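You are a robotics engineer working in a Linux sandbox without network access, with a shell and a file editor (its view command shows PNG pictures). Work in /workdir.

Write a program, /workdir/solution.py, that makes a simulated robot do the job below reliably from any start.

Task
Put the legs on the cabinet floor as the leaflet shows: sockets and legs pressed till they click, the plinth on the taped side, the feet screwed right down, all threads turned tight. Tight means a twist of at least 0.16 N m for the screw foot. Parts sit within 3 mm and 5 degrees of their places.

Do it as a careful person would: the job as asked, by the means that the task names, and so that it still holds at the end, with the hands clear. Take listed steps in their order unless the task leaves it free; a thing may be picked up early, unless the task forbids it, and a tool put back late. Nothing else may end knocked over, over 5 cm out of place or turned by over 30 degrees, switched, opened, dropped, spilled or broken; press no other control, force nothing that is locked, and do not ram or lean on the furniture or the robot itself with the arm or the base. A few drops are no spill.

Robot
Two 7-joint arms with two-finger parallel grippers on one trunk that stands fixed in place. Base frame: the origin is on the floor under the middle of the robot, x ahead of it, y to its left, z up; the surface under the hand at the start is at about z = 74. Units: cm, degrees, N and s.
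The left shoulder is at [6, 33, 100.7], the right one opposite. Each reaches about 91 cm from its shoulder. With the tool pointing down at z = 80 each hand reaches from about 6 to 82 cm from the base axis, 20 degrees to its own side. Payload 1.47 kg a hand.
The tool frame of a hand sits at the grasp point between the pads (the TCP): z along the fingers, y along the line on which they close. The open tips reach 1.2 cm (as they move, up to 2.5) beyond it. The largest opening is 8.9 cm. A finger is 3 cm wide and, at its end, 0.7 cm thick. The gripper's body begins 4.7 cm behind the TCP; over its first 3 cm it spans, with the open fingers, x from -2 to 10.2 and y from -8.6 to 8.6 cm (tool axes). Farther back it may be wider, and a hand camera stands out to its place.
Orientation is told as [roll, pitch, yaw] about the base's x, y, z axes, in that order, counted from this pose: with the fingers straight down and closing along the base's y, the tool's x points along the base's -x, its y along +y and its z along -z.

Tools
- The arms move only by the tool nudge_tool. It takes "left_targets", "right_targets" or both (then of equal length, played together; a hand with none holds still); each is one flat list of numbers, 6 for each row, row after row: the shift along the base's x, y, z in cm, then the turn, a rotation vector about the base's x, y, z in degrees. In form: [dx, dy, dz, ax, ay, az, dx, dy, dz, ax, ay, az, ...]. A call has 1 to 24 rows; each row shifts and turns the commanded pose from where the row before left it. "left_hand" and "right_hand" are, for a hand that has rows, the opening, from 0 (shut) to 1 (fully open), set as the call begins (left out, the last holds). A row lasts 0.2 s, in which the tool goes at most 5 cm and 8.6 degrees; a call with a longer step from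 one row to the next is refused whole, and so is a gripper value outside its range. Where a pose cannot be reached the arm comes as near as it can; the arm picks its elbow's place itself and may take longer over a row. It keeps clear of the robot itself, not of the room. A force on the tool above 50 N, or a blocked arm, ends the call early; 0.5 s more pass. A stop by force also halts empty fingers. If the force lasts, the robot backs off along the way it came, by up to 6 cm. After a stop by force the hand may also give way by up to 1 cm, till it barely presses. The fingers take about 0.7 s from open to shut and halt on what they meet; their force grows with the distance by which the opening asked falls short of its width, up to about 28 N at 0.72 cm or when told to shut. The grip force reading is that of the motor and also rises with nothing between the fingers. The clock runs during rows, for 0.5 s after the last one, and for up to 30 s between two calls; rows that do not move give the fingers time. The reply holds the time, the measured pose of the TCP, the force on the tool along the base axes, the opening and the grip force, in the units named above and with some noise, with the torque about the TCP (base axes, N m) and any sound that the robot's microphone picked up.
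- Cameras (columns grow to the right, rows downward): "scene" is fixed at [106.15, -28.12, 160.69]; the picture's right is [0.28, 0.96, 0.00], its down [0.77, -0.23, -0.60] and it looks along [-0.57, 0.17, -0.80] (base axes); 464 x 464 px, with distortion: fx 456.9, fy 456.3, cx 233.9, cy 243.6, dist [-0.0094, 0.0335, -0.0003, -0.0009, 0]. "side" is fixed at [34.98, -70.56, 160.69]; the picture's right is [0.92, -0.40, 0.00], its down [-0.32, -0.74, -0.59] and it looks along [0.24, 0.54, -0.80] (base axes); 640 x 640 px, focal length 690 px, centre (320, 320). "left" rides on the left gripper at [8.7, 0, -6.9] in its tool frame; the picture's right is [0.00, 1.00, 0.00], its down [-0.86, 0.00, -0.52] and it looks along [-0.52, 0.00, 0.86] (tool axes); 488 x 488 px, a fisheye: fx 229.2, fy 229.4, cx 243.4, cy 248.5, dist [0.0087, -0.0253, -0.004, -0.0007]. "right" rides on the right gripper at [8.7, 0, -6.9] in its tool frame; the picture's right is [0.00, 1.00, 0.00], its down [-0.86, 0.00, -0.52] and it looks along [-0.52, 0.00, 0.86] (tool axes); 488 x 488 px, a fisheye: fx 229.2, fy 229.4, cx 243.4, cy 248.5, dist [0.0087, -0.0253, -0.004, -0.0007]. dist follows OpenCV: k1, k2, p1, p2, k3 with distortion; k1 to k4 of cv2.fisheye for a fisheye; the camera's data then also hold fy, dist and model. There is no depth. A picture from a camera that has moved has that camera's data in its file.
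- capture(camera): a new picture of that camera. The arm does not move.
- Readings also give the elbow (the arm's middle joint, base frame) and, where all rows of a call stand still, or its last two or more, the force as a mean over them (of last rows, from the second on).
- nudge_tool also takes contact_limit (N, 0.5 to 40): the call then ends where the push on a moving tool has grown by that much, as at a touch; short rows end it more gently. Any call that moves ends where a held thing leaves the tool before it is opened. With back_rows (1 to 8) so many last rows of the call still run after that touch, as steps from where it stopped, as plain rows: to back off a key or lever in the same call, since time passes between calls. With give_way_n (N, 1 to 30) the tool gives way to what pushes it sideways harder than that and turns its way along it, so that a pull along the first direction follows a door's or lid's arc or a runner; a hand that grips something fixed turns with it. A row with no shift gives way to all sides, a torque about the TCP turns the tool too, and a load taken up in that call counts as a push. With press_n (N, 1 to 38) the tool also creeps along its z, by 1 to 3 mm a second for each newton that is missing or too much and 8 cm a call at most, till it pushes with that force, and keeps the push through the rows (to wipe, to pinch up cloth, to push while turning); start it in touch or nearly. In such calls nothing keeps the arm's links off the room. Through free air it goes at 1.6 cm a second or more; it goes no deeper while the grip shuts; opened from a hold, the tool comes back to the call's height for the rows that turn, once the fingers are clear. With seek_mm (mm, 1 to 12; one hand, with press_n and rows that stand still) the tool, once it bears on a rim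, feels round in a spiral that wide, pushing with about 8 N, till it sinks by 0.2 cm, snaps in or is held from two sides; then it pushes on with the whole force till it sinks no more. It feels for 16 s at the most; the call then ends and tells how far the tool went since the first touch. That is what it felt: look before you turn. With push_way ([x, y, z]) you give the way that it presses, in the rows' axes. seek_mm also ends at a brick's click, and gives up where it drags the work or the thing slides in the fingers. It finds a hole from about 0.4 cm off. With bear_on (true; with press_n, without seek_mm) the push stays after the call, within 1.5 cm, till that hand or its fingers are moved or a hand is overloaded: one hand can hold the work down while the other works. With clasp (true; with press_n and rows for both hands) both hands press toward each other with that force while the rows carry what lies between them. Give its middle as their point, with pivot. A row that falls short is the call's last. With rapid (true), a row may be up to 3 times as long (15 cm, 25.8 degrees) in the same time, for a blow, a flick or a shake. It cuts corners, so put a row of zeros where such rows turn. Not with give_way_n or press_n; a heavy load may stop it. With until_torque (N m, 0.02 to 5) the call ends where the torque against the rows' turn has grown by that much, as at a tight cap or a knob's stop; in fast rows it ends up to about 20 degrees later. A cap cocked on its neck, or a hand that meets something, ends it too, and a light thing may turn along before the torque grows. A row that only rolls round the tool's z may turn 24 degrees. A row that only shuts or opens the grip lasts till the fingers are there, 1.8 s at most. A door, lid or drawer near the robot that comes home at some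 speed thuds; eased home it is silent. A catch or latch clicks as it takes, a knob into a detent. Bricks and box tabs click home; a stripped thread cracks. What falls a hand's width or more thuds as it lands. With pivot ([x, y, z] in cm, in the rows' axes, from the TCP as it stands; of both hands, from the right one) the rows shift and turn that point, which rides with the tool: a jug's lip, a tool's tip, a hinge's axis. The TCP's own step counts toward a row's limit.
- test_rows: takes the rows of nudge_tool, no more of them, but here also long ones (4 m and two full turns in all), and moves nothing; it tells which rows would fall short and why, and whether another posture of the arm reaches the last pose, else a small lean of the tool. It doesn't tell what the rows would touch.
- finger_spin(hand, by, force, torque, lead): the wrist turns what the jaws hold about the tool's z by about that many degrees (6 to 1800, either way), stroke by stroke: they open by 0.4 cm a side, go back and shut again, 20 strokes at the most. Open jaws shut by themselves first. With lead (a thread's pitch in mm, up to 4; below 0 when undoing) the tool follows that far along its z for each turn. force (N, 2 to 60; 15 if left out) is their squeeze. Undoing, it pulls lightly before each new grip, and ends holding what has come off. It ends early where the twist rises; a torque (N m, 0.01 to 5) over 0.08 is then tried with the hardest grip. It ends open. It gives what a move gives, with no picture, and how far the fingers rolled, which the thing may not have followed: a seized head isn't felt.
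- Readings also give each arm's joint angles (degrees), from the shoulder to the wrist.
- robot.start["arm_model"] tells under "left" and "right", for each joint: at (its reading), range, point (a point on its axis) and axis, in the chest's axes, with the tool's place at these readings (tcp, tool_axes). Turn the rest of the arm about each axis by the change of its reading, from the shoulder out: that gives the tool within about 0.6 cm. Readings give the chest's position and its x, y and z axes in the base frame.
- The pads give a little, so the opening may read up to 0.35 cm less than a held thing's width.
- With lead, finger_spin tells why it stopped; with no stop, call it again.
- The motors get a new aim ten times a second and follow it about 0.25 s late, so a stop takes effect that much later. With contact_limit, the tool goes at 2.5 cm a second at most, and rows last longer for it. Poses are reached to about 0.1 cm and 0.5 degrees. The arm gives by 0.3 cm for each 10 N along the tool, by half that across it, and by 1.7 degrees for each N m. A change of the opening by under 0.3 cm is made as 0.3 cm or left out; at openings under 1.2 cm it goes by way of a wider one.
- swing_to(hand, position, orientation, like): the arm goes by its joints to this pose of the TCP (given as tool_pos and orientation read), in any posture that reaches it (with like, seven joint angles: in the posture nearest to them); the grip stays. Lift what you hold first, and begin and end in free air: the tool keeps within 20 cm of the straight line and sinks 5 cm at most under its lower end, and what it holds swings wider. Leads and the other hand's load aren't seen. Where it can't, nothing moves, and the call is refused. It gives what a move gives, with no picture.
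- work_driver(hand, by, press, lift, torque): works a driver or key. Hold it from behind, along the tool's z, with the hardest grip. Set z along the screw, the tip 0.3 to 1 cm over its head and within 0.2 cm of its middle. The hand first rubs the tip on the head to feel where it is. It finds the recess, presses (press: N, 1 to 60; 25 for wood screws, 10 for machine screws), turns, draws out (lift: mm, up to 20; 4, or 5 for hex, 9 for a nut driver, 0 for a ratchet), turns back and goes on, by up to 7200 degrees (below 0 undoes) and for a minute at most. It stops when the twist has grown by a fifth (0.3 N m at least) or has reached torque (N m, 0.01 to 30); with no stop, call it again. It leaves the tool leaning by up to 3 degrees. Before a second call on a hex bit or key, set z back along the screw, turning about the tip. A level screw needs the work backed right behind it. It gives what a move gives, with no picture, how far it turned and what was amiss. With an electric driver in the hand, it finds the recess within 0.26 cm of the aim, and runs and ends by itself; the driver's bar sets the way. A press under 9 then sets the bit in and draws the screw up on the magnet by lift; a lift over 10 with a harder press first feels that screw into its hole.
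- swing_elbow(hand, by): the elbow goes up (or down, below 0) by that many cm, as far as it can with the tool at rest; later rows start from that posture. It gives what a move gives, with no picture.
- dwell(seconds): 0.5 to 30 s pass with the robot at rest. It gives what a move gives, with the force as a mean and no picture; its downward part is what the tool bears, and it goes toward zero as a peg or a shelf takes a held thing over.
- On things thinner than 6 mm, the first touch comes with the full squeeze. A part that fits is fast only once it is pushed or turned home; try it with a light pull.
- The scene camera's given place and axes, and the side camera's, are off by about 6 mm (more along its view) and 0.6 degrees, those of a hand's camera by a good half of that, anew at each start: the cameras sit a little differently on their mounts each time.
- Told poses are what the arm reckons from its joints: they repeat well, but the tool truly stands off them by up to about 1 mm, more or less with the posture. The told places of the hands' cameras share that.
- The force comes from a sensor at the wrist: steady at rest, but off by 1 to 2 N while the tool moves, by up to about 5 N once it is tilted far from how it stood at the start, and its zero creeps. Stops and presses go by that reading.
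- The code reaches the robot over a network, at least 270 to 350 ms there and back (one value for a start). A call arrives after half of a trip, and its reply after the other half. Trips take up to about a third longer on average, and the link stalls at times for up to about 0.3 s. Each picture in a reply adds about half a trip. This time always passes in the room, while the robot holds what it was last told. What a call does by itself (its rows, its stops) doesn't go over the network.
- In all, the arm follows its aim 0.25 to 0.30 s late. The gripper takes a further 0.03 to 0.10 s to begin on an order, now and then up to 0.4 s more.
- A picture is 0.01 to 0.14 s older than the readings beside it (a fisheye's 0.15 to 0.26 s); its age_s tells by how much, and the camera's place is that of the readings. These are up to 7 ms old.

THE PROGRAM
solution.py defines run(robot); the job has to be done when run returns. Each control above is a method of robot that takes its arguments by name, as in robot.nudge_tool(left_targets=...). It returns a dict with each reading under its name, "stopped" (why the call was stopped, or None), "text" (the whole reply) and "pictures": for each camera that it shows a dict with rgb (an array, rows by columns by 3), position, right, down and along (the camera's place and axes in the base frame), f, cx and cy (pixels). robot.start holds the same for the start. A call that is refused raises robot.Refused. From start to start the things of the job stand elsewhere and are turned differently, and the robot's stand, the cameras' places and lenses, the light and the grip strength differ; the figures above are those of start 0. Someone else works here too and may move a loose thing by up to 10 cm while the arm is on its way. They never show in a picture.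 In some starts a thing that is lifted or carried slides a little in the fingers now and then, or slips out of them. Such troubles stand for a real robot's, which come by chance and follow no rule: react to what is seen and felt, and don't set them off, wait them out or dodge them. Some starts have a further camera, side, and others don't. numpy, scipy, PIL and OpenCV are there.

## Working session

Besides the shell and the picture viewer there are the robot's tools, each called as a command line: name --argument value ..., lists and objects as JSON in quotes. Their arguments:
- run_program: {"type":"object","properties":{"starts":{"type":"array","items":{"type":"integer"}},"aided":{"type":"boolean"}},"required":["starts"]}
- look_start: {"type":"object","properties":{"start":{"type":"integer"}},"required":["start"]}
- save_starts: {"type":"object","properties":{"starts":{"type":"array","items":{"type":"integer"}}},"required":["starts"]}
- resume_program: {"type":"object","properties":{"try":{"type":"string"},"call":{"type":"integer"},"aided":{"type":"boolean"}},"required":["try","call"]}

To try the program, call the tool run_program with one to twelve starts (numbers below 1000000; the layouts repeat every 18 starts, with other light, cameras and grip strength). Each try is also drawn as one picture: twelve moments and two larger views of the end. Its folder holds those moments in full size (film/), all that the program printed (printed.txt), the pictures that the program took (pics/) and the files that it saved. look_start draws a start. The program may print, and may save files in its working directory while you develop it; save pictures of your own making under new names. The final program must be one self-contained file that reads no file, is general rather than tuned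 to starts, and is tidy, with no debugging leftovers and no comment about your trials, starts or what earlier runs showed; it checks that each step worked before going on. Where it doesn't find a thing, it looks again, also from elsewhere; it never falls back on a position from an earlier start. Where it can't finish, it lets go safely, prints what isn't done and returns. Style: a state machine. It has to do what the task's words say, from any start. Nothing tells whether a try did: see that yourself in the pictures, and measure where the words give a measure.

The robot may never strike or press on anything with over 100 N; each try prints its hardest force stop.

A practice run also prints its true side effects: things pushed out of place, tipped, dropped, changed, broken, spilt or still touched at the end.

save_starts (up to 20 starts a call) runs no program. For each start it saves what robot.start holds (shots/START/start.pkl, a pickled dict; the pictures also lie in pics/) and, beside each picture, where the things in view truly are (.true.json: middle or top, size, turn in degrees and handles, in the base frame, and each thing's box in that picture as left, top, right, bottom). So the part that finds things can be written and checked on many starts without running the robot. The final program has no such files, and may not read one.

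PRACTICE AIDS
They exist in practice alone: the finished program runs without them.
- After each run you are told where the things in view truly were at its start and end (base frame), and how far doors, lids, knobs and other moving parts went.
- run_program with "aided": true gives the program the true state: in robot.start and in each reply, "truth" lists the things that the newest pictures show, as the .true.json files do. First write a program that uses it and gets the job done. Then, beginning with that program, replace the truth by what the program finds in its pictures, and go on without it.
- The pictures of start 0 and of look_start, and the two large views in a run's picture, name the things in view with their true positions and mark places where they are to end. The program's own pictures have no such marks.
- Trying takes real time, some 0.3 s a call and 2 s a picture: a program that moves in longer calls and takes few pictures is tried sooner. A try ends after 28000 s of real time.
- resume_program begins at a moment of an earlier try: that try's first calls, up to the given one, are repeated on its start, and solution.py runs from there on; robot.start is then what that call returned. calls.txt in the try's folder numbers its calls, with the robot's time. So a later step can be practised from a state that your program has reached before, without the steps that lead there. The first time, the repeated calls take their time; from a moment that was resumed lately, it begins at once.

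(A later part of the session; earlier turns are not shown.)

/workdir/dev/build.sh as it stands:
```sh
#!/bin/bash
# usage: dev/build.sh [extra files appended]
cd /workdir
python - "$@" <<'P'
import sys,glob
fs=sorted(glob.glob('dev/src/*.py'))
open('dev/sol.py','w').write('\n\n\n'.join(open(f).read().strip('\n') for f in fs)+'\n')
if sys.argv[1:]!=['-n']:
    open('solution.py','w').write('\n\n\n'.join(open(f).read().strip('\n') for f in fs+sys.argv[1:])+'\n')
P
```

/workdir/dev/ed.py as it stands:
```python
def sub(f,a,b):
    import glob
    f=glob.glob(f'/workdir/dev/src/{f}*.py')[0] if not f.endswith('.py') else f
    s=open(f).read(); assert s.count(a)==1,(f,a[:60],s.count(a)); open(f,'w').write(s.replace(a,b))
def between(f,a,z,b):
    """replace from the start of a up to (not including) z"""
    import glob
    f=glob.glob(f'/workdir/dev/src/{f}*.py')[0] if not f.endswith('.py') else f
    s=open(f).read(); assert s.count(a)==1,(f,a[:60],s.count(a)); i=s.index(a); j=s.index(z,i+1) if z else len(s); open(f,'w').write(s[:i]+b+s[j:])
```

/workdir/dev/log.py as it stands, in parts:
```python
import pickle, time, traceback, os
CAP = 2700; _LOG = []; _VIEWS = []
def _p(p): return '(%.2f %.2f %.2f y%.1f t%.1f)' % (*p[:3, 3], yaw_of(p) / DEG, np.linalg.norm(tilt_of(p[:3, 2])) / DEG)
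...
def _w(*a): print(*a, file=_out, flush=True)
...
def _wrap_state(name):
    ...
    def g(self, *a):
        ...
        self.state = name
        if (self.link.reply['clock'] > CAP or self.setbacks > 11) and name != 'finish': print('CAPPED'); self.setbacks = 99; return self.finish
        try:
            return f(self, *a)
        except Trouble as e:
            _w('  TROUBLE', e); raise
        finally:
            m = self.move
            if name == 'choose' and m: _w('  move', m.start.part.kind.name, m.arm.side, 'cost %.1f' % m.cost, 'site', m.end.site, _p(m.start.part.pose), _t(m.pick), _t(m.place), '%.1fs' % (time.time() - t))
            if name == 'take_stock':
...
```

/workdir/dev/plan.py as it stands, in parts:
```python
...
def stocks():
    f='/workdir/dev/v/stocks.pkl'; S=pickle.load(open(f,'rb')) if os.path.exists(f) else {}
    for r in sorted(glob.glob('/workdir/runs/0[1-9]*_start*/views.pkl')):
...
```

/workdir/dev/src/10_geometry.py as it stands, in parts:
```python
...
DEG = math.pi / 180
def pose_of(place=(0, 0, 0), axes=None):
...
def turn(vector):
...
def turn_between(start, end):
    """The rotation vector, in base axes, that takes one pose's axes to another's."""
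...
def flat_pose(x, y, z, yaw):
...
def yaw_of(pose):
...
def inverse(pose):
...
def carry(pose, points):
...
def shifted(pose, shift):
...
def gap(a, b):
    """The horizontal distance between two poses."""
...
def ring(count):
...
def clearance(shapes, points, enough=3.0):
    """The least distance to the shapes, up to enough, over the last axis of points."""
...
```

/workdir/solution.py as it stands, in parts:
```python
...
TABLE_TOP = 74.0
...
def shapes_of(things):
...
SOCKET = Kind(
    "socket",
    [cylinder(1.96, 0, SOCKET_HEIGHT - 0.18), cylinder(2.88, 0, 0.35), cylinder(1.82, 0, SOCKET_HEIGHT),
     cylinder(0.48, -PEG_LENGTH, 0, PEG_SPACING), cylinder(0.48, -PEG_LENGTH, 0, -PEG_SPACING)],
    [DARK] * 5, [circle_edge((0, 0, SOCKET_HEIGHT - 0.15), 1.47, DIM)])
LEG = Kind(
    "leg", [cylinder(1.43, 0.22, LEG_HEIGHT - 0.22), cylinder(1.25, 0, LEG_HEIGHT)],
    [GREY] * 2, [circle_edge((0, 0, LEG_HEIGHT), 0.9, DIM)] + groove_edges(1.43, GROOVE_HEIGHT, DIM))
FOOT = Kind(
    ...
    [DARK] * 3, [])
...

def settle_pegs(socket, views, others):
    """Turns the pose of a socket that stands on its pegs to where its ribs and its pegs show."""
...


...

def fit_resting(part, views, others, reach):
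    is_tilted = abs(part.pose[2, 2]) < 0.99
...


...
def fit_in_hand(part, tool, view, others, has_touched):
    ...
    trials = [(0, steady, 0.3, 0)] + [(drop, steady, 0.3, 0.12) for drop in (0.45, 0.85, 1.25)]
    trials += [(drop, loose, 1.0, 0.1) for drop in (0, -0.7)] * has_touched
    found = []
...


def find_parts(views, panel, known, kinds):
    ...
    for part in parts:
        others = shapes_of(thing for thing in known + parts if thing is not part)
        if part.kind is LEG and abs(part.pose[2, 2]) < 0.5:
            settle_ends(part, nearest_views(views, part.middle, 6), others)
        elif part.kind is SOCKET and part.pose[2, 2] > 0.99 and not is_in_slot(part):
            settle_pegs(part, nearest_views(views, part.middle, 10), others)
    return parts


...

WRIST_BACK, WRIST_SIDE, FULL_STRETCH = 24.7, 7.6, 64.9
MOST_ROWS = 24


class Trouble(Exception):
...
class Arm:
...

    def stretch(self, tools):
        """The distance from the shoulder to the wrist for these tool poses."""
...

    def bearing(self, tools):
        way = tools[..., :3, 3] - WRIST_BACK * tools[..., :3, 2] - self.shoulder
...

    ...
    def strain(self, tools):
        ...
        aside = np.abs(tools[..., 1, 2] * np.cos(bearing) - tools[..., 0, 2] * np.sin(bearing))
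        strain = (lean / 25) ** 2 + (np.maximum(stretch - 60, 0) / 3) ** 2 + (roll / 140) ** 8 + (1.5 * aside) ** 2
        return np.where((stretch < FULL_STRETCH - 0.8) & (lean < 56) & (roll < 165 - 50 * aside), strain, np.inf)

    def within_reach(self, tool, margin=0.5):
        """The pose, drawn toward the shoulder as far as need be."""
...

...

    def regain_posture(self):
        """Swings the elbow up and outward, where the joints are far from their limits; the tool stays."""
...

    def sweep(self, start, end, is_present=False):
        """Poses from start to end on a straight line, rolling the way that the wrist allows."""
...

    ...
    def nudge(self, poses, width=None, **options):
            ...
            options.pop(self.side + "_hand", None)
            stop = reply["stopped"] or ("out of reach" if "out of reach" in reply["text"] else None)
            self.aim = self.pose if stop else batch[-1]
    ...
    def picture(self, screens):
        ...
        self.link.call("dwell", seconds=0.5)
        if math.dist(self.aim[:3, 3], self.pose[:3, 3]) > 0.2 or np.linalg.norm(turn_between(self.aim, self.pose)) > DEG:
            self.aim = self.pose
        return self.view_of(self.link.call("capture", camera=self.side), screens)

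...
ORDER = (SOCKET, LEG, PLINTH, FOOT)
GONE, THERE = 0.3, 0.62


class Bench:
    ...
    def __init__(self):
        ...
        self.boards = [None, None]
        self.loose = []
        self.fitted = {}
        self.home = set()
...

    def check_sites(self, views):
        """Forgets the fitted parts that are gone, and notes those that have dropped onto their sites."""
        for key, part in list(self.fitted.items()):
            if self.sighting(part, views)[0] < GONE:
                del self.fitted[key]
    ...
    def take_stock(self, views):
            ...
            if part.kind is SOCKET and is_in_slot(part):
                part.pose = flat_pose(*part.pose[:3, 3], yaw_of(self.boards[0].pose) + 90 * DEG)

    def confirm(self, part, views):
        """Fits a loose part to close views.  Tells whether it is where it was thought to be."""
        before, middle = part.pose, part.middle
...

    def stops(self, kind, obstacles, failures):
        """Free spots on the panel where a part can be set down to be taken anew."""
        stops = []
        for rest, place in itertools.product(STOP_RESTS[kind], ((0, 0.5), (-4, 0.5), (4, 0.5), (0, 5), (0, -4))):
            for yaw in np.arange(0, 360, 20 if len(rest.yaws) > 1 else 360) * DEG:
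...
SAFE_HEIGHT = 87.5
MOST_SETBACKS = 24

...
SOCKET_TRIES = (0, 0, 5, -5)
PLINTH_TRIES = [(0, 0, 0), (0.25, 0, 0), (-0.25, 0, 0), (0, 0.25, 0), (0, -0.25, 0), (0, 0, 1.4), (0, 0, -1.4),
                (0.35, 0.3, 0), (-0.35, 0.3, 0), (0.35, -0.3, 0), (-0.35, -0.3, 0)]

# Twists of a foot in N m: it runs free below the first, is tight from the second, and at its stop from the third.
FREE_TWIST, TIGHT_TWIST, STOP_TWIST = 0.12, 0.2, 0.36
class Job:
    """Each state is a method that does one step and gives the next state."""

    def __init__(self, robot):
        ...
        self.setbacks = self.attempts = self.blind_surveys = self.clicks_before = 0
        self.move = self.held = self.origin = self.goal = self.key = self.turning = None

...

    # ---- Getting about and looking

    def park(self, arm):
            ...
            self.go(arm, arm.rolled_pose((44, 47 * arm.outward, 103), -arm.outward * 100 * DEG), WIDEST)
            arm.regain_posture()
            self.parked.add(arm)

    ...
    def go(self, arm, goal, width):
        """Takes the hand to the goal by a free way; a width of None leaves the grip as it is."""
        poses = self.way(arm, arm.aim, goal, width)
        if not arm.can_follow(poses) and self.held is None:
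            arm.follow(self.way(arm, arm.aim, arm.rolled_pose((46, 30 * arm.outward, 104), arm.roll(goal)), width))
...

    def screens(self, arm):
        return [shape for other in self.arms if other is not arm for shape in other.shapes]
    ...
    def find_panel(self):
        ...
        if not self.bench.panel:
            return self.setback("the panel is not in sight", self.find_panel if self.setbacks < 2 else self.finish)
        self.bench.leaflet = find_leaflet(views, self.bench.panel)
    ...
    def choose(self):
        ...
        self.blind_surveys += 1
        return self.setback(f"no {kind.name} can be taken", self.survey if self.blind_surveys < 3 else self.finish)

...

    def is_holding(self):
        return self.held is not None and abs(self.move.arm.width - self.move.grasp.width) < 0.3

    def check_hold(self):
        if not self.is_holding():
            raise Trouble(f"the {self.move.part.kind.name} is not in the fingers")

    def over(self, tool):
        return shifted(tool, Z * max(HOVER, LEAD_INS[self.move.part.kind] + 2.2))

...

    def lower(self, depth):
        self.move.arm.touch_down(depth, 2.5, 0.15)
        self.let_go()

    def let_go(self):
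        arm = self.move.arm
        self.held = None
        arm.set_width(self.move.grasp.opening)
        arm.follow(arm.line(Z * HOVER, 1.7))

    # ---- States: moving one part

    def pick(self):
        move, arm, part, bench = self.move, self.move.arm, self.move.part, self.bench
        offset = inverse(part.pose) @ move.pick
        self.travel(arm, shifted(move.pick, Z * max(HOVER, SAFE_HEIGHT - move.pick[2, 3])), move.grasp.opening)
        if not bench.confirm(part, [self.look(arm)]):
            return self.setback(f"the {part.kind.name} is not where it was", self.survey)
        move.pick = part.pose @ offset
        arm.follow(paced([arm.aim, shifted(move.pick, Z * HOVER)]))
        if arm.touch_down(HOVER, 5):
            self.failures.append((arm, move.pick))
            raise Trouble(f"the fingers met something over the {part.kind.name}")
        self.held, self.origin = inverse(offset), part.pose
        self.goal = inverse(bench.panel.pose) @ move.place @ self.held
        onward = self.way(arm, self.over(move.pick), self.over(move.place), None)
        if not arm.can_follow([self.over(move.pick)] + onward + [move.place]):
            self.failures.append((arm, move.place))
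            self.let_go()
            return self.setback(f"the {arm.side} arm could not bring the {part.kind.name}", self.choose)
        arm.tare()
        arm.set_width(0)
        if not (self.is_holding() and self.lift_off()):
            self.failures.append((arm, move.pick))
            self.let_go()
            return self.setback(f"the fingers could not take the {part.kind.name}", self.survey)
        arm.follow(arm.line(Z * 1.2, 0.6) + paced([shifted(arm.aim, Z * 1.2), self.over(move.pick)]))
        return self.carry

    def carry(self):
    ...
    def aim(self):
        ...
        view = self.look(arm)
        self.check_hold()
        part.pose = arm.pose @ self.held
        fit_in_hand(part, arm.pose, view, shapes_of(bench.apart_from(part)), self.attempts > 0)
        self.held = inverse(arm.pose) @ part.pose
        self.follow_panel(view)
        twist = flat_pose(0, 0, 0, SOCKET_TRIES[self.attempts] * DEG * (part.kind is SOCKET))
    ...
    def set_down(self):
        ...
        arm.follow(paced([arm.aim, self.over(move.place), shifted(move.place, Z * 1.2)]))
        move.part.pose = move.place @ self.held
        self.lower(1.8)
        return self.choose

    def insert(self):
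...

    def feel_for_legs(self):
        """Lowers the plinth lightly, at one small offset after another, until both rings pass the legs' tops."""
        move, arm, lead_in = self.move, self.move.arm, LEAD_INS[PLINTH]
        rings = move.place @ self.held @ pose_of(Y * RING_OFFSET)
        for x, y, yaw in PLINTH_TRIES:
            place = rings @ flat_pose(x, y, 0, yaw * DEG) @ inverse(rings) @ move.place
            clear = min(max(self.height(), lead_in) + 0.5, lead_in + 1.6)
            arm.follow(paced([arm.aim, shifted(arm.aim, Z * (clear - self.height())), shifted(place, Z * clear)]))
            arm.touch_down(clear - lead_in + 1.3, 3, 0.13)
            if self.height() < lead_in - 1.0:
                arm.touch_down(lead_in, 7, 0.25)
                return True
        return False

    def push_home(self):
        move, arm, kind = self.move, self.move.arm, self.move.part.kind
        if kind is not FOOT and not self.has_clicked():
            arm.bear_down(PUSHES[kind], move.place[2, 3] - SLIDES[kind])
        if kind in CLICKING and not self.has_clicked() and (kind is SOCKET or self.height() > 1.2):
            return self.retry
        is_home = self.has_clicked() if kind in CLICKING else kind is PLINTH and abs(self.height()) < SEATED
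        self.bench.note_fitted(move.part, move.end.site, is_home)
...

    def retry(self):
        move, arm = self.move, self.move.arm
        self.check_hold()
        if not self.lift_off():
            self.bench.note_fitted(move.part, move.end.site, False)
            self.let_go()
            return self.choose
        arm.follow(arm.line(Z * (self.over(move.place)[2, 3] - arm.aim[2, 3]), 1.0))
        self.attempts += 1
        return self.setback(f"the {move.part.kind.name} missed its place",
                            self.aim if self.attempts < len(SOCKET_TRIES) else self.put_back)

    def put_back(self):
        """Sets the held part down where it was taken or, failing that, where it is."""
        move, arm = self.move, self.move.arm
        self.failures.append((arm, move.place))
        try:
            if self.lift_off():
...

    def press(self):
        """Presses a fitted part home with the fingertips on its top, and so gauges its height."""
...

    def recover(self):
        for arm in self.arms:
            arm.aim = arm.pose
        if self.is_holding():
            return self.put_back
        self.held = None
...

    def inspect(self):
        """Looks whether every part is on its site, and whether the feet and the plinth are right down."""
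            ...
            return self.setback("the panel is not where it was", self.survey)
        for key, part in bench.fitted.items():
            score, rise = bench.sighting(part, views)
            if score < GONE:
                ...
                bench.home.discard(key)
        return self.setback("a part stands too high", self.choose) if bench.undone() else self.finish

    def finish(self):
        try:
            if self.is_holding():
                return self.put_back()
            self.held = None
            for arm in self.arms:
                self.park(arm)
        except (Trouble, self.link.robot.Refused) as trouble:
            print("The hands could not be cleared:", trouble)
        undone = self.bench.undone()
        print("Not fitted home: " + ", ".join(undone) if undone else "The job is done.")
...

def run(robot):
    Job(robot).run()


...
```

```bash
cd /workdir; python dev/rep.py 013_start3 329 412 | grep -v "nudge [1-4]  \[" | cut -c1-175 | head -75
```

```text
 329 588.7 r nudge 5  [64.27 -48.57 83.95] [0.2 -0.1 -173.9] F [-0.2 -0.4 -2.0] T [0.04 -0.04 0.0] w 1.47 
== carry call 330 clock 590.4
 333 595.4 r nudge 17  [49.98 -12.73 88.4] [0.2 0.0 89.5] F [0.0 -0.3 -1.7] T [0.04 -0.01 -0.01] w 1.47 
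== aim call 333 clock 595.4
 334 596.7 r dwell 0 seconds=0.5 [49.97 -12.76 88.41] [0.2 0.1 89.5] F [-0.1 -0.3 -1.7] T [0.04 -0.02 0.0] w 1.47 
 view 35
 fit plinth 0.73 (49.91 -12.66 82.24 y-90.5 t0.2) moved [-0.04  0.11  0.01] [-0.  0.  0.] err [ 0.02  0.02 -0.07] true yaw -91.0 tilt 1
 fit plinth 0.56 (49.87 -12.74 81.82 y-90.5 t0.3) moved [-0.08  0.03  0.04] [-0.1  0.   0. ] err [-0.02 -0.05 -0.49] true yaw -91.0 tilt 1
 fit plinth 0.33 (49.91 -12.73 81.39 y-90.5 t0.2) moved [-0.04  0.04  0.01] [-0.  0.  0.] err [ 0.02 -0.05 -0.92] true yaw -91.0 tilt 1
 fit plinth 0.30 (49.95 -12.73 80.98 y-90.5 t0.2) moved [0.01 0.04 0.  ] [-0.  0.  0.] err [ 0.07 -0.05 -1.33] true yaw -91.0 tilt 1
 fit panel 0.75 (62.00 -12.84 75.81 y-90.8 t0.0) moved [0.1  0.14 0.  ] [ 0.   0.  -0.1] err [0.2  0.16 0.01] true yaw -91.0 tilt 0
== insert call 335 clock 596.7
 338 603.7 r nudge 21 contact=3 [50.08 -12.76 86.36] [0.3 0.1 89.0] F [-0.2 -0.3 -2.3] T [0.04 -0.03 -0.01] w 1.47 r12 TOUCH
 340 607.3 r nudge 16 contact=3 [50.13 -13.03 86.27] [-0.2 -0.2 89.0] F [0.1 -0.4 -2.0] T [0.06 0.01 -0.01] w 1.47 r8 TOUCH
 342 610.6 r nudge 15 contact=3 [50.1 -12.54 86.31] [-0.3 -0.2 89.6] F [0.0 0.0 -1.8] T [0.01 0.0 0.0] w 1.47 r6 TOUCH
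 344 613.9 r nudge 15 contact=3 [50.39 -12.8 86.32] [0.0 -0.2 89.1] F [-0.2 -0.8 -0.9] T [0.16 -0.04 0.0] w 1.47 r6 TOUCH
 346 617.5 r nudge 15 contact=3 [49.82 -12.8 86.12] [0.1 0.4 89.0] F [0.0 -0.1 -2.3] T [0.01 0.0 0.0] w 1.47 r8 TOUCH
 348 620.5 r nudge 14 contact=3 [50.03 -12.9 86.3] [0.4 -0.1 90.7] F [-0.5 -0.4 -1.8] T [0.03 -0.09 0.0] w 1.47 r5 TOUCH
 350 624.0 r nudge 15 contact=3 [50.15 -12.62 86.3] [-0.3 -0.1 87.9] F [-0.4 0.1 -0.1] T [0.16 -0.06 0.03] w 1.47 r7 TOUCH
 352 627.3 r nudge 15 contact=3 [50.38 -13.13 86.39] [0.3 0.2 89.3] F [-0.4 0.0 -0.5] T [0.13 -0.05 0.02] w 1.47 r6 TOUCH
 354 630.6 r nudge 16 contact=3 [50.43 -12.49 86.33] [-0.1 0.0 89.2] F [0.0 -0.6 -1.3] T [0.13 0.01 0.01] w 1.47 r6 TOUCH
 356 634.4 r nudge 15 contact=3 [49.73 -13.09 86.06] [-0.2 0.0 89.3] F [1.4 1.2 -1.2] T [0.08 -0.07 0.05] w 1.47 r9 TOUCH
 358 637.4 r nudge 14 contact=3 [49.84 -12.54 86.32] [-0.2 0.0 89.2] F [0.3 0.0 -1.3] T [0.08 0.0 0.0] w 1.47 r5 TOUCH
== retry call 358 clock 637.4
 359 639.2 r nudge 5  [49.74 -12.52 87.73] [-0.1 0.1 89.2] F [-0.1 -0.3 -1.9] T [0.04 -0.02 -0.01] w 1.47 
 SETBACK the plinth missed its place
== aim call 360 clock 640.3
 361 641.7 r dwell 0 seconds=0.5 [49.81 -12.51 88.35] [-0.1 0.1 89.2] F [0.1 -0.4 -1.9] T [0.06 0.01 -0.01] w 1.47 
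 view 36
 fit plinth 0.67 (49.81 -12.41 82.23 y-90.8 t0.2) moved [0.03 0.   0.05] [-0.1  0.  -0. ] err [ 0.    0.07 -0.06] true yaw -91.0 tilt 0
 fit plinth 0.46 (49.73 -12.48 81.76 y-90.8 t0.2) moved [-0.05 -0.07  0.03] [-0.  0. -0.] err [-0.08 -0.01 -0.54] true yaw -91.0 tilt 0
 fit plinth 0.32 (49.78 -12.48 81.34 y-90.8 t0.2) moved [ 0.   -0.08  0.01] [-0.  0. -0.] err [-0.02 -0.02 -0.96] true yaw -91.0 tilt 0
 fit plinth 0.28 (49.82 -12.47 80.92 y-90.8 t0.2) moved [ 0.04 -0.06 -0.  ] [ 0. -0.  0.] err [ 0.01 -0.   -1.37] true yaw -91.0 tilt 0
 fit plinth 0.80 (49.82 -12.35 82.27 y-90.8 t0.1) moved [0.03 0.06 0.09] [ 0.1 -0.   0. ] err [ 0.01  0.11 -0.02] true yaw -91.0 tilt 0
 fit plinth 0.79 (49.82 -12.12 82.85 y-90.8 t3.4) moved [ 0.04  0.29 -0.03] [ 3.5 -0.   0. ] err [0.01 0.14 0.55] true yaw -91.0 tilt 0
 fit panel 0.72 (62.04 -12.86 75.81 y-90.8 t0.0) moved [ 0.04 -0.02  0.  ] [0. 0. 0.] err [0.24 0.14 0.01] true yaw -91.0 tilt 0
== insert call 362 clock 641.7
 365 649.1 r nudge 22 contact=3 [50.03 -12.84 86.16] [0.3 0.3 89.3] F [-0.4 -0.4 -1.5] T [0.08 -0.03 0.02] w 1.47 r14 TOUCH
 367 652.4 r nudge 15 contact=3 [50.07 -13.08 86.22] [0.0 -0.1 89.0] F [-0.5 -0.4 -1.1] T [0.11 -0.01 0.05] w 1.47 r6 TOUCH
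 369 655.6 r nudge 15 contact=3 [50.17 -12.61 86.29] [0.0 -0.1 88.9] F [-0.4 -0.4 -1.4] T [0.08 -0.05 0.0] w 1.47 r5 TOUCH
 371 658.7 r nudge 16 contact=3 [50.31 -12.91 86.42] [-0.1 0.4 89.4] F [-0.2 -0.3 -1.6] T [0.07 -0.02 0.01] w 1.47 r5 TOUCH
 373 662.6 r nudge 17 contact=3 [49.95 -12.88 86.03] [0.1 0.0 89.4] F [0.3 -0.6 -1.3] T [0.09 0.05 0.0] w 1.47 r9 TOUCH
 375 665.7 r nudge 14 contact=3 [50.07 -12.97 86.24] [0.0 0.1 90.4] F [-0.1 -0.6 -1.1] T [-0.02 -0.02 -0.01] w 1.47 r5 TOUCH
 377 668.9 r nudge 16 contact=3 [50.06 -12.66 86.31] [0.0 -0.1 87.7] F [-0.3 -0.2 -1.1] T [0.09 -0.04 0.01] w 1.47 r6 TOUCH
 379 672.3 r nudge 16 contact=3 [50.4 -13.23 86.31] [-0.4 0.0 89.4] F [0.2 -0.4 -1.7] T [0.07 0.03 0.01] w 1.47 r7 TOUCH
 381 675.6 r nudge 16 contact=3 [50.41 -12.49 86.4] [0.5 0.3 89.3] F [-0.2 -0.1 -1.2] T [0.11 -0.04 0.01] w 1.47 r6 TOUCH
 383 679.4 r nudge 17 contact=3 [49.8 -13.16 86.22] [0.0 0.2 88.9] F [0.4 0.4 -1.6] T [0.04 0.03 0.04] w 1.47 r9 TOUCH
 385 682.8 r nudge 15 contact=3 [49.79 -12.56 86.3] [-0.1 0.0 89.4] F [0.1 -0.6 -1.1] T [0.14 -0.01 0.0] w 1.47 r6 TOUCH
== retry call 385 clock 682.8
 386 684.6 r nudge 5  [49.76 -12.62 87.68] [0.0 0.1 89.3] F [-0.1 -0.3 -2.1] T [0.04 0.0 -0.01] w 1.47 
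 SETBACK the plinth missed its place
== aim call 387 clock 685.6
 388 686.9 r dwell 0 seconds=0.5 [49.71 -12.63 88.24] [0.0 0.2 89.3] F [-0.1 -0.5 -2.2] T [0.07 -0.02 0.0] w 1.47 
 view 37
 fit plinth 0.65 (49.68 -12.51 82.16 y-90.7 t0.1) moved [-0.02 -0.02 -0.  ] [ 0. -0.  0.] err [-0.02  0.06  0.06] true yaw -91.0 tilt 0
 fit plinth 0.70 (49.84 -12.49 81.77 y-90.7 t0.2) moved [ 0.14 -0.    0.06] [-0.1  0.   0. ] err [ 0.14  0.09 -0.33] true yaw -91.0 tilt 0
 fit plinth 0.31 (49.65 -12.54 81.31 y-90.7 t0.1) moved [-0.05 -0.06  0.  ] [ 0. -0.  0.] err [-0.05  0.03 -0.79] true yaw -91.0 tilt 0
 fit plinth 0.28 (49.69 -12.53 80.91 y-90.7 t0.1) moved [-0.01 -0.05 -0.01] [ 0. -0. -0.] err [-0.01  0.04 -1.19] true yaw -91.0 tilt 0
 fit plinth 0.68 (49.69 -12.45 82.22 y-90.7 t0.4) moved [-0.02  0.04  0.06] [ 0.5 -0.  -0. ] err [-0.01  0.09  0.12] true yaw -91.0 tilt 0
 fit plinth 0.79 (49.71 -12.18 82.81 y-90.7 t4.0) moved [ 0.01  0.3  -0.05] [ 4.1 -0.1 -0. ] err [0.01 0.15 0.71] true yaw -91.0 tilt 0
 fit panel 0.73 (62.02 -12.86 75.81 y-90.7 t0.0) moved [-0.02 -0.    0.  ] [0. 0. 0.] err [0.22 0.14 0.01] true yaw -91.0 tilt 0
== insert call 389 clock 686.9
 392 692.3 r nudge 22 contact=3 [50.09 -12.76 86.84] [-0.1 4.4 89.0] F [-0.2 -0.8 -2.0] T [0.11 0.01 0.01] w 1.47 r3 TOUCH
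 394 696.9 r nudge 23 contact=3 [50.02 -13.0 85.71] [0.0 4.2 90.0] F [-0.4 0.8 -2.2] T [0.03 0.06 0.08] w 1.47 r13 TOUCH
 396 700.4 r nudge 16 contact=3 [50.07 -12.66 85.48] [0.2 4.2 88.9] F [-0.6 -1.0 -1.8] T [0.08 0.02 0.04] w 1.47 r7 TOUCH
 398 703.4 r nudge 15 contact=3 [50.25 -12.7 85.72] [-0.1 4.1 89.6] F [-2.8 -1.4 -0.6] T [0.12 0.05 0.22] w 1.52 r5 TOUCH
 400 707.2 r nudge 16 contact=3 [49.93 -12.74 85.43] [0.0 4.5 88.8] F [0.2 0.6 -2.0] T [0.0 0.05 0.02] w 1.47 r9 TOUCH
 402 709.9 r nudge 14 contact=3 [50.16 -12.97 85.79] [0.2 4.0 90.8] F [0.8 0.7 -2.3] T [0.02 0.03 -0.01] w 1.47 r3 TOUCH
 404 715.5 r nudge 17 contact=3 [49.95 -12.65 84.2] [-0.2 4.3 88.1] F [0.2 -0.7 -1.8] T [0.04 0.0 0.26] w 1.47 
 405 718.7 r nudge 17 contact=7 [49.97 -12.63 81.9] [-0.1 3.7 87.8] F [0.9 0.6 -2.1] T [0.09 0.05 0.23] w 1.52 r12 TOUCH
== push_home call 405 clock 718.7
 408 723.3 r nudge 3 right_h=0.46 [49.99 -12.64 81.88] [-0.5 4.4 87.7] F [0.2 -0.4 -0.2] T [0.06 0.03 0.0] w 4.16 
== choose call 409 clock 724.8
 move plinth right cost 0.2 site 0 (50.07 -12.71 75.81 y-90.7 t0.0) [64.21 -48.65 82.56 y-174 l0] [50.08 -12.78 81.25 y89 l4] 0.0s
== press call 409 clock 724.8
```

```bash
cd /workdir; for f in runs/013_start*/trace.txt runs/012*/trace.txt runs/010*/trace.txt; do echo "$f"; head -3000 $f | awk '/move plinth/{p=1} p&&/== aim/{a=1;c=0} a&&/fit plinth/&&c==0{print;c=1} a&&/fit panel/{print} a&&/contact=3/&&t<3{print $8,$9,$10,$11,$12,$13;t++} a&&/push_home/{exit}' | cut -c1-150 | head -5; done 2>/dev/null
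```

```text
runs/013_start0/trace.txt
   fit plinth 0.63 (65.28 -17.47 82.19 y85.0 t0.3) moved [-0.08  0.02  0.  ] [-0.  0.  0.] err [0.   0.09 0.  ] true yaw 85.0 tilt 0
   fit panel 0.81 (53.42 -16.54 75.80 y84.8 t0.0) moved [-0.01 -0.04  0.  ] [ 0.   0.  -0.2] err [-0.08 -0.04  0.  ] true yaw 85.0 tilt 0
-17.6, 84.86] [-0.2, -0.2, -95.0] F
runs/013_start1/trace.txt
   fit plinth 0.48 (52.28 -1.88 82.16 y-93.8 t0.1) moved [ 0.05 -0.08 -0.  ] [ 0. -0.  0.] err [-0.03 -0.07  0.36] true yaw -94.0 tilt 0
   fit panel 0.80 (64.09 -2.69 75.79 y-94.0 t0.0) moved [-0.07 -0.08  0.  ] [ 0.   0.  -0.2] err [-0.11 -0.09 -0.01] true yaw -94.0 tilt 0
-1.78, 86.32] [0.0, 0.1, 85.7] F
-1.99, 86.44] [0.0, 0.1, 86.3] F
-1.58, 86.61] [0.0, 0.1, 86.0] F
runs/013_start12/trace.txt
runs/013_start14/trace.txt
runs/013_start15/trace.txt
runs/013_start17/trace.txt
   fit plinth 0.62 (54.81 -26.47 82.18 y-6.4 t0.1) moved [-0.02  0.04  0.02] [-0. -0. -0.] err [-0.17  0.12 -0.02] true yaw -6.0 tilt 0
   fit panel 0.77 (56.13 -14.60 75.79 y-6.0 t0.0) moved [-0.02  0.03  0.  ] [0.  0.  0.1] err [-0.07  0.1  -0.01] true yaw -6.0 tilt 0
-26.62, 84.84] [-0.1, 0.0, 173.8] F
runs/013_start2/trace.txt
   fit plinth 0.68 (50.49 -18.02 82.19 y-94.3 t0.2) moved [-0.01  0.06 -0.04] [ 0.1 -0.  -0. ] err [-0.02 -0.04 -0.82] true yaw -94.0 tilt 5
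   fit panel 0.77 (62.37 -18.91 75.80 y-94.2 t0.0) moved [-0.06 -0.02  0.  ] [ 0.   0.  -0.1] err [-0.03 -0.01 -0.  ] true yaw -94.0 tilt 0
-18.03, 84.99] [0.0, -0.1, 85.5] F
runs/013_start3/trace.txt
   fit plinth 0.73 (49.91 -12.66 82.24 y-90.5 t0.2) moved [-0.04  0.11  0.01] [-0.  0.  0.] err [ 0.02  0.02 -0.07] true yaw -91.0 tilt 1
   fit panel 0.75 (62.00 -12.84 75.81 y-90.8 t0.0) moved [0.1  0.14 0.  ] [ 0.   0.  -0.1] err [0.2  0.16 0.01] true yaw -91.0 tilt 0
-12.76, 86.36] [0.3, 0.1, 89.0] F
-13.03, 86.27] [-0.2, -0.2, 89.0] F
-12.54, 86.31] [-0.3, -0.2, 89.6] F
runs/013_start5/trace.txt
   fit plinth 0.64 (61.17 -25.99 82.21 y4.7 t0.3) moved [ 0.06  0.03 -0.02] [-0.  0.  0.] err [ 0.03  0.19 -0.08] true yaw 5.0 tilt 0
   fit panel 0.77 (60.13 -14.11 75.80 y4.6 t0.0) moved [-0.03  0.02  0.  ] [ 0.  0. -0.] err [-0.07  0.19 -0.  ] true yaw 4.0 tilt 0
-26.13, 84.87] [-0.2, 0.2, -175.4] F
runs/013_start7/trace.txt
runs/013_start8/trace.txt
   fit plinth 0.79 (36.28 -19.17 82.11 y-86.1 t0.3) moved [-0.02  0.01 -0.04] [ 0.1  0.  -0. ] err [-0.02  0.11 -0.09] true yaw -86.0 tilt 0
   fit panel 0.78 (48.33 -18.31 75.79 y-86.2 t0.0) moved [0.04 0.05 0.  ] [ 0.   0.  -0.2] err [-0.07  0.09 -0.01] true yaw -86.0 tilt 0
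-19.08, 84.88] [0.2, 0.3, 93.8] F
runs/013_start9/trace.txt
   fit plinth 0.59 (60.99 0.74 82.19 y-170.3 t0.0) moved [-0.08 -0.04 -0.01] [ 0. -0.  0.] err [ 0.16  0.08 -0.01] true yaw -170.0 tilt 0
   fit panel 0.80 (63.28 -10.87 75.81 y-170.0 t0.0) moved [0.13 0.13 0.  ] [0. 0. 0.] err [0.08 0.03 0.01] true yaw -170.0 tilt 0
0.92, 84.8] [0.0, 0.0, 9.7] F
runs/012*/trace.txt
runs/010_start6/trace.txt
   fit plinth 0.77 (43.77 -13.24 80.97 y-88.1 t1.0) moved [-0.    0.01  0.03] [0.6 0.  0. ] err [-0.05  0.09  0.08] true yaw -88.0 tilt 1
   fit panel 0.81 (55.42 -12.90 75.80 y-88.5 t0.0) moved [-0.25 -0.01  0.  ] [ 0.   0.  -0.2] err [0.02 0.1  0.  ] true yaw -88.0 tilt 0
   fit panel 0.78 (55.26 -13.50 75.80 y-90.1 t0.0) moved [-0.16 -0.6   0.  ] [ 0.   0.  -1.6] err [-0.04  0.    0.  ] true yaw -90.0 tilt 0
   fit panel 0.69 (55.20 -13.50 75.80 y-90.1 t0.0) moved [-0.05  0.    0.  ] [ 0.  0. -0.] err [-0.1  0.   0. ] true yaw -90.0 tilt 0
   fit panel 0.81 (55.26 -13.47 75.80 y-90.1 t0.0) moved [0.06 0.03 0.  ] [ 0.  0. -0.] err [-0.04  0.03  0.  ] true yaw -90.0 tilt 0
```

```bash
cd /workdir; cat > /tmp/e1.py <<'E'
import sys; sys.path.insert(0,'/workdir/dev')
from ed import *
# ---- arms
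sub('50','WRIST_BACK, WRIST_SIDE, FULL_STRETCH = 24.7, 7.6, 64.9','UPPER_ARM, FOREARM, FOREARM_BEND = 29.8, 35.1, 12.7 * DEG\nWRIST_BACK, WRIST_SIDE, FULL_STRETCH = 24.7, 7.6, UPPER_ARM + FOREARM')
between('50','    def stretch(self, tools):','    def bearing(','''    def wrist_place(self, tools):
        """Where the wrist is from the shoulder for these tool poses: along the tool and across it."""
        way = tools[..., :3, 3] - WRIST_BACK * tools[..., :3, 2] - self.shoulder
        along = (way * tools[..., :3, 2]).sum(axis=-1)
        return along, np.sqrt(np.maximum((way ** 2).sum(axis=-1) - along ** 2, 0)) - WRIST_SIDE

    def stretch(self, tools):
        return np.hypot(*self.wrist_place(tools))

    def wrist_bend(self, tools):
        """The angle between the forearm and the tool with the elbow up; near zero the wrist moves wildly."""
        along, across = self.wrist_place(tools)
        stretch = np.hypot(along, across)
        corner = np.arccos(np.clip((stretch ** 2 + FOREARM ** 2 - UPPER_ARM ** 2) / (2 * FOREARM * stretch), -1, 1))
        return np.arctan2(across, along) - corner - FOREARM_BEND

''')
between('50','        strain = (lean / 25) ** 2','    def within_reach','''        excesses = (lean / 25, 1.5 * aside, (roll / 140) ** 4, (stretch - 60) / 3, (28 - stretch) / 4,
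                    (25 - self.wrist_bend(tools) / DEG) / 12)
        is_able = (20 < stretch) & (stretch < FULL_STRETCH - 0.8) & (lean < 56) & (roll < 165 - 50 * aside)
        return np.where(is_able, sum(np.maximum(excess, 0) ** 2 for excess in excesses), np.inf)

''')
between('50','    def regain_posture(self):','    def sweep(','''    def swing(self, control, **arguments):
        try:
            self.link.call(control, hand=self.side, **arguments)
        except self.link.robot.Refused:
            return
        if gap(self.aim, self.pose) > 0.3 or np.linalg.norm(turn_between(self.aim, self.pose)) > DEG:
            self.aim = self.pose

    def regain_posture(self, goal):
        """Swings the tool to a goal nearby, in a posture whose joints are far from their limits."""
        angles = Rotation.from_matrix(goal[:3, :3] @ DOWNWARD).as_euler("xyz", degrees=True)
        last = self.outward * self.roll(goal) / DEG + 20
        self.swing("swing_to", position=goal[:3, 3].tolist(), orientation=angles.tolist(),
                   like=[-75.0, 25.0, 50.0, 115.0, -20.0, 80.0, float(last)])

    def raise_elbow(self):
        """Brings the elbow back up if it has strayed to a side, where the arm might meet the room."""
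        ahead = turn(Z * self.bearing(self.aim)) @ X
        if abs(np.cross(ahead, self.reading("elbow") - self.shoulder)[2]) > 8:
            self.swing("swing_elbow", by=15)

''')
sub('50','''        if math.dist(self.aim[:3, 3], self.pose[:3, 3]) > 0.2 or np.linalg.norm(turn_between(self.aim, self.pose)) > DEG:
            self.aim = self.pose
        return''','''        self.mend_aim()
        return''')
sub('50','''        if gap(self.aim, self.pose) > 0.3 or np.linalg.norm(turn_between(self.aim, self.pose)) > DEG:
            self.aim = self.pose
''','''        self.mend_aim()

    def mend_aim(self):
        """Takes the measured pose for the commanded one, if the arm at rest is not where it was sent."""
        if math.dist(self.aim[:3, 3], self.pose[:3, 3]) > 0.2 or np.linalg.norm(turn_between(self.aim, self.pose)) > DEG:
            self.aim = self.pose
''')
# ---- finding
between('40','def settle_pegs(','def fit_resting','''def settle_pegs(socket, views, before):
    """Turns a socket that stands on its pegs by its ribs, starting from the turn of the nearest socket known before."""
    known = min((part for part in before if part.kind is SOCKET), default=socket,
                key=lambda part: math.dist(part.middle, socket.middle))
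    socket.pose = flat_pose(*socket.pose[:3, 3], yaw_of(known.pose))
    align_by_ribs(socket, views, 44)


''')
sub('40','''        others = shapes_of(thing for thing in known + parts if thing is not part)
        if part.kind is LEG and abs(part.pose[2, 2]) < 0.5:
            settle_ends(part, nearest_views(views, part.middle, 6), others)
        elif part.kind is SOCKET and part.pose[2, 2] > 0.99 and not is_in_slot(part):
            settle_pegs(part, nearest_views(views, part.middle, 10), others)
''','''        if part.kind is LEG and abs(part.pose[2, 2]) < 0.5:
            others = shapes_of(thing for thing in known + parts if thing is not part)
            settle_ends(part, nearest_views(views, part.middle, 6), others)
''')
sub('40',"for drop in (0, -0.7)] * has_touched","for drop in ((0,) if part.kind is PLINTH else (0, -0.7))] * has_touched")
# ---- bench
sub('70','''        for key, part in list(self.fitted.items()):
            if self.sighting''','''        for key, part in self.uppermost():
            if self.sighting''')
sub('70','''    def check_sites(''','''    def uppermost(self):
        """The fitted parts that have nothing fitted into them, with their keys."""
        return [((kind, site), part) for (kind, site), part in self.fitted.items()
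                if ({SOCKET: LEG, LEG: FOOT}.get(kind), site) not in self.fitted]

    def check_sites(''')
sub('70','''        self.loose = []
        self.check_sites(views)''','''        before, self.loose = self.loose, []
        self.check_sites(views)''')
sub('70','''                part.pose = flat_pose(*part.pose[:3, 3], yaw_of(self.boards[0].pose) + 90 * DEG)
''','''                part.pose = flat_pose(*part.pose[:3, 3], yaw_of(self.boards[0].pose) + 90 * DEG)
            elif part.kind is SOCKET and part.pose[2, 2] > 0.99:
                settle_pegs(part, nearest_views(views, part.middle, 10), before)
''')
sub('70','''GONE, THERE = 0.3, 0.62
''','''GONE, THERE = 0.3, 0.62
PANEL_SPOTS = ((0, 0.5), (-4, 0.5), (4, 0.5), (0, 5), (0, -4))
''')
sub('70',"STOP_RESTS[kind], ((0, 0.5), (-4, 0.5), (4, 0.5), (0, 5), (0, -4))):","STOP_RESTS[kind], PANEL_SPOTS):")
sub('70','''    def stops(''','''    def free_spot(self, part):
        """A point on the panel with nothing but this part near it, or None."""
        others = shapes_of(self.apart_from(part, self.panel))
        spots = [carry(self.panel.pose, (*spot, 0)) for spot in PANEL_SPOTS]
        return next((spot for spot in spots if clearance(others, spot[None], 7) > 6), None)

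    def stops(''')
# ---- job
sub('80','MOST_SETBACKS = 24','MOST_SETBACKS, MOST_SECONDS = 30, 5000')
between('80','PLINTH_TRIES = ','# Twists of a foot','''PLINTH_TRIES = np.concatenate([[(0, 0, 0)], ring(6) * 0.18, [(0, 0, 0.7), (0, 0, -0.7)], ring(10) * 0.34,
                               [(0, 0, 1.4), (0, 0, -1.4)], ring(12) * 0.5])

''')
between('80','        self.move = self.held = self.origin','    # ---- Getting about','''        self.move = self.held = self.grip = self.goal = self.key = self.turning = None

    def run(self):
        state = self.find_panel
        while state and self.setbacks < MOST_SETBACKS and self.link.reply["clock"] < MOST_SECONDS:
            try:
                state = state()
            except Exception as trouble:
                state = self.setback(trouble, self.recover)
        self.finish()

    def setback(self, what, state):
        print("Setback:", what)
        self.setbacks += 1
        return state

''')
sub('80','"""Each state is a method that does one step and gives the next state."""','"""Each state is a method that does one step and gives the next state, or None at the end."""')
sub('80','            arm.regain_posture()\n            self.parked','            arm.regain_posture(arm.aim)\n            self.parked')
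between('80','        poses = self.way(arm, arm.aim, goal, width)\n        if not arm.can_follow(poses) and','    def screens(','''        arm.raise_elbow()
        poses = self.way(arm, arm.aim, goal, width)
        is_able = arm.can_follow(poses)
        if not is_able and self.held is None:
            self.unwind(arm, arm.rolled_pose((46, 30 * arm.outward, 104), arm.roll(goal)), width)
            poses = self.way(arm, arm.aim, goal, width)
            is_able = arm.can_follow(poses)
        if not is_able:
            self.failures.append((arm, goal))
            raise Trouble(f"the {arm.side} arm cannot get there")
        arm.follow(poses, width)

    def unwind(self, arm, goal, width):
        """Gets the arm out of an awkward posture: toward the goal as far as it can, and the rest by its joints."""
        stop = arm.nudge(self.way(arm, arm.aim, goal, width))
        if stop and (stop != OUT_OF_REACH or arm.aim[2, 3] < SAFE_HEIGHT):
            raise Trouble(f"the {arm.side} arm stopped: {stop}")
        arm.regain_posture(goal)

''')
sub('50','MOST_ROWS = 24\n','MOST_ROWS = 24\nOUT_OF_REACH = "out of reach"\n')
sub('50','("out of reach" if "out of reach" in reply["text"] else None)','(OUT_OF_REACH if OUT_OF_REACH in reply["text"] else None)')
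sub('80','self.find_panel if self.setbacks < 2 else self.finish)','self.find_panel if self.setbacks < 2 else None)')
sub('80','self.survey if self.blind_surveys < 3 else self.finish)','self.survey if self.blind_surveys < 3 else None)')
between('80','    def is_holding(self):','    def over(','''    def is_holding(self):
        return self.grip is not None and self.move.arm.width > 0.5

    def check_hold(self, play=0.12):
        """Raises trouble if the opening is no longer what it was when the part was taken."""
        if abs(self.move.arm.width - self.grip) > play:
            raise Trouble(f"the {self.move.part.kind.name} has slipped")

''')
between('80','    def lower(self, depth):','    # ---- States: moving one','''    def lower(self, depth):
        self.move.arm.touch_down(depth, 2.5, 0.15)
        self.move.part.pose = self.move.arm.pose @ self.held
        self.let_go()

    def let_go(self):
        arm = self.move.arm
        self.held = self.grip = None
        arm.set_width(self.move.grasp.opening)
        arm.follow(arm.line(Z * HOVER, 1.7))

    def put_back(self):
        """Sets the held part down: a socket on the panel, anything else where it was taken; failing that, where it is."""
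        move, arm = self.move, self.move.arm
        spot = self.bench.free_spot(move.part) if move.part.kind is SOCKET else None
        place = move.pick if spot is None else shifted(move.place, spot - (move.place @ self.held)[:3, 3])
        try:
            if self.lift_off():
                self.go(arm, self.over(place), None)
        except Trouble as trouble:
            print("It cannot be taken there:", trouble)
        if self.is_holding():
            self.lower(arm.aim[2, 3] - TABLE_TOP)

    def free_hands(self):
        """Sets down what a hand holds, opens the fingers and lifts them clear."""
        for arm in self.arms:
            arm.aim = arm.pose
        if self.is_holding():
            self.put_back()
        if self.grip is not None:
            self.move.part.pose = self.move.arm.pose @ self.held
        self.held = self.grip = None
        for arm in self.arms:
            if arm not in self.parked:
                arm.set_width(min(WIDEST, arm.width + 1.2))
                arm.nudge(arm.line(Z * max(1.0, 93 - arm.aim[2, 3]), 2))

''')
sub('80','        self.held, self.origin = inverse(offset), part.pose\n','        self.held = inverse(offset)\n')
sub('80','''        if not (self.is_holding() and self.lift_off()):''','''        self.grip = arm.width
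        if abs(self.grip - move.grasp.width) > 0.3 or not self.lift_off():''')
sub('80','''        move.part.pose = move.place @ self.held
        self.lower(1.8)
''','''        pose = move.place @ self.held
        self.lower(1.8)
        move.part.pose = pose
''')
sub('80','''        arm.tare()
        is_in = self.feel_for_legs() if kind is PLINTH else self.feel_for_hole(LEAD_INS[kind])
        self.check_hold()
''','''        self.check_hold()
        arm.tare()
        is_in = self.feel_for_legs() if kind is PLINTH else self.feel_for_hole(LEAD_INS[kind])
        self.check_hold(0.3)
''')
between('80','    def feel_for_legs(self):','    def push_home(','''    def feel_for_legs(self):
        """Lowers the plinth lightly at small offsets round the one where it sank most, until both rings pass the legs' tops."""
        move, arm, lead_in = self.move, self.move.arm, LEAD_INS[PLINTH]
        rings = move.place @ self.held @ pose_of(Y * RING_OFFSET)
        centre, lowest, index = np.zeros(3), np.inf, 0
        for _ in PLINTH_TRIES:
            x, y, yaw = offset = centre + PLINTH_TRIES[index]
            place = rings @ flat_pose(x, y, 0, yaw * DEG) @ inverse(rings) @ move.place
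            clear = min(max(self.height(), lead_in) + 0.5, lead_in + 1.6)
            arm.follow(paced([arm.aim, shifted(arm.aim, Z * (clear - self.height())), shifted(place, Z * clear)]))
            arm.touch_down(clear - lead_in + 1.3, 3, 0.13)
            self.check_hold(0.3)
            if self.height() < lead_in - 1.0:
                arm.touch_down(lead_in, 7, 0.25)
                return True
            if self.height() < lowest - 0.14:
                centre, lowest, index = offset, self.height(), 0
            index += 1
        return False

''')
between('80','    def retry(self):','    def press(self):','''    def retry(self):
        """Lifts the part to aim anew.  A socket that never goes in is taken to be a quarter turn off."""
        move, arm = self.move, self.move.arm
        self.check_hold(0.3)
        if not self.lift_off():
            self.bench.note_fitted(move.part, move.end.site, False)
            self.let_go()
            return self.choose
        arm.follow(arm.line(Z * (self.over(move.place)[2, 3] - arm.aim[2, 3]), 1.0))
        self.attempts += 1
        if self.attempts < len(SOCKET_TRIES):
            return self.setback(f"the {move.part.kind.name} missed its place", self.aim)
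        self.failures.append((arm, move.place))
        self.held = self.held @ flat_pose(0, 0, 0, 90 * DEG * (move.part.kind is SOCKET))
        raise Trouble(f"the {move.part.kind.name} does not go in")

''')
between('80','    def recover(self):','    def inspect(','''    def recover(self):
        self.free_hands()
        return self.survey if self.bench.panel else self.find_panel

''')
sub('80','for key, part in bench.fitted.items():\n            score, rise','for key, part in bench.uppermost():\n            score, rise')
sub('80','if bench.undone() else self.finish','if bench.undone() else None')
between('80','    def finish(self):','\n\ndef run(robot)','''    def finish(self):
        try:
            self.free_hands()
            for arm in self.arms:
                self.park(arm)
        except (Trouble, self.link.robot.Refused) as trouble:
            print("The hands could not be cleared:", trouble)
        undone = self.bench.undone()
        print("Not fitted home: " + ", ".join(undone) if undone else "The job is done.")
''')
# ---- log
L='/workdir/dev/log.py'
sub(L,"CAP = 2700; _LOG","MOST_SECONDS, MOST_SETBACKS = 3000, 14; _T0 = time.time(); _LOG")
sub(L,"""        if (self.link.reply['clock'] > CAP or self.setbacks > 11) and name != 'finish': print('CAPPED'); self.setbacks = 99; return self.finish
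""","""        if time.time() - _T0 > 6000 and name not in ('finish', 'put_back'): print('CAPPED'); return None
""")
sub(L,"""            _w('  TROUBLE', e); raise
""","""            _w('  TROUBLE', e); raise
        except Exception:
            _w('  CRASH', traceback.format_exc()); print('CRASH'); raise
""")
E
python /tmp/e1.py && dev/build.sh dev/log.py && python -c "import ast;ast.parse(open('solution.py').read())" && grep -n "self.finish\|origin" dev/src/*.py; sed -n 60,92p dev/src/10_geometry.py; sed -n 168,184p dev/src/10_geometry.py; (timeout 900 python dev/plan.py 17 9 11 8 > /tmp/plan_a.txt 2>&1 &); sleep 3; timeout 500 python dev/plan.py 14 7 0 2; cat /tmp/plan_a.txt
```

```text
dev/src/20_models.py:85:# The round parts stand on their origin, with z up as they are fitted.
dev/src/20_models.py:102:# The plinth stands on its origin, with x along it and the rings toward +y.
dev/src/40_finding.py:94:    """A way for a part to rest on a level surface at the origin, with the yaws that look different."""
dev/src/80_job.py:51:        self.finish()


def carry(pose, points):
    return np.asarray(points, float) @ pose[:3, :3].T + pose[:3, 3]


def shifted(pose, shift):
    return pose_of(pose[:3, 3] + shift, pose[:3, :3])


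def turned(pose, vector, about):
    """The pose turned by a rotation vector about a point."""
    return pose_of(about, turn(vector)) @ pose_of(-np.asarray(about, float)) @ pose


def tilt_of(axis):
    """The shortest rotation vector that takes the vertical to this axis."""
    normal = np.cross(Z, axis)
    if np.linalg.norm(normal) < 1e-9:
        normal = X
    return unit(normal) * math.acos(np.clip(axis[2], -1, 1))


def gap(a, b):
    """The horizontal distance between two poses."""
    return float(np.linalg.norm(a[:2, 3] - b[:2, 3]))


def ring(count):
    angles = (np.arange(count) + 0.5) * 2 * math.pi / count
    return np.stack([np.cos(angles), np.sin(angles), 0 * angles], axis=1)


    return np.concatenate(found)


def clearance(shapes, points, enough=3.0):
    """The least distance to the shapes, up to enough, over the last axis of points."""
    listed = points.reshape(-1, 3)
    least = np.full(len(listed), enough)
    for shape in shapes:
        spread = np.abs(shape.pose[:3, :3]) @ shape.half + enough
        near = np.flatnonzero(listed[:, 2] < shape.centre[2] + spread[2])
        near = near[(np.abs(listed[near] - shape.centre) < spread).all(axis=1)]
        least[near] = np.minimum(least[near], shape.distance(listed[near]))
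    return least.reshape(points.shape[:-1]).min(axis=-1)


def carry_all(poses, points):
    return np.einsum("nij,kj->nki", poses[:, :3, :3], points) + poses[:, None, :3, 3]
14 s3R c7 l30>30 r45>83; l2L c14 l40>50 r-5>-115; f2L c4 l25>25 r2>0; stroke120 l35; stroke130 l25; stroke290 l0; stroke300 l0 (16s)
7 l-L c4 l15>15 r10>-31; l1R c10 l48>42 r110>5; stroke290 l0; stroke290 l0; stroke300 l0; stroke300 l0 (27s)
0 l-L c3 l10>0 r9>38; l2R c10 l48>42 r86>2; stroke300 l0; stroke300 l0; stroke290 l0; stroke300 l0 (27s)
2 l-L c8 l30>20 r11>44; l1R c10 l54>36 r95>3; stroke300 l0; stroke290 l0; stroke290 l0; stroke290 l0 (26s)
17 l-L c3 l10>0 r20>41; l0R c10 l48>42 r88>2; f3L c5 l24>30 r-86>17; stroke300 l0; stroke290 l0; stroke290 l0; stroke300 l0 (28s)
9 s2R c3 l20>20 r42>-8; l-L c8 l30>10 r15>30; l0R c11 l54>36 r81>-118; f-R c4 l15>15 r3>-101; f0R c3 l20>30 r-86>0; stroke120 l25; stroke290 l0; stroke300 l0 (60s)
```

```bash
cd /workdir; sleep 45; cat /tmp/plan_a.txt | tail -2
rm -rf runs/011_start*/pics runs/01[0-3]_start*/film 2>/dev/null; df -h /workdir | tail -1
```

```text
11 stroke290 l0; stroke290 l0; stroke300 l0 (15s)
8 l0R c12 l40>50 r-27>1; stroke290 l0; stroke290 l0; stroke300 l10; stroke300 l0 (16s)
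/dev/vda        252G  6.3G   75G   8% /
```

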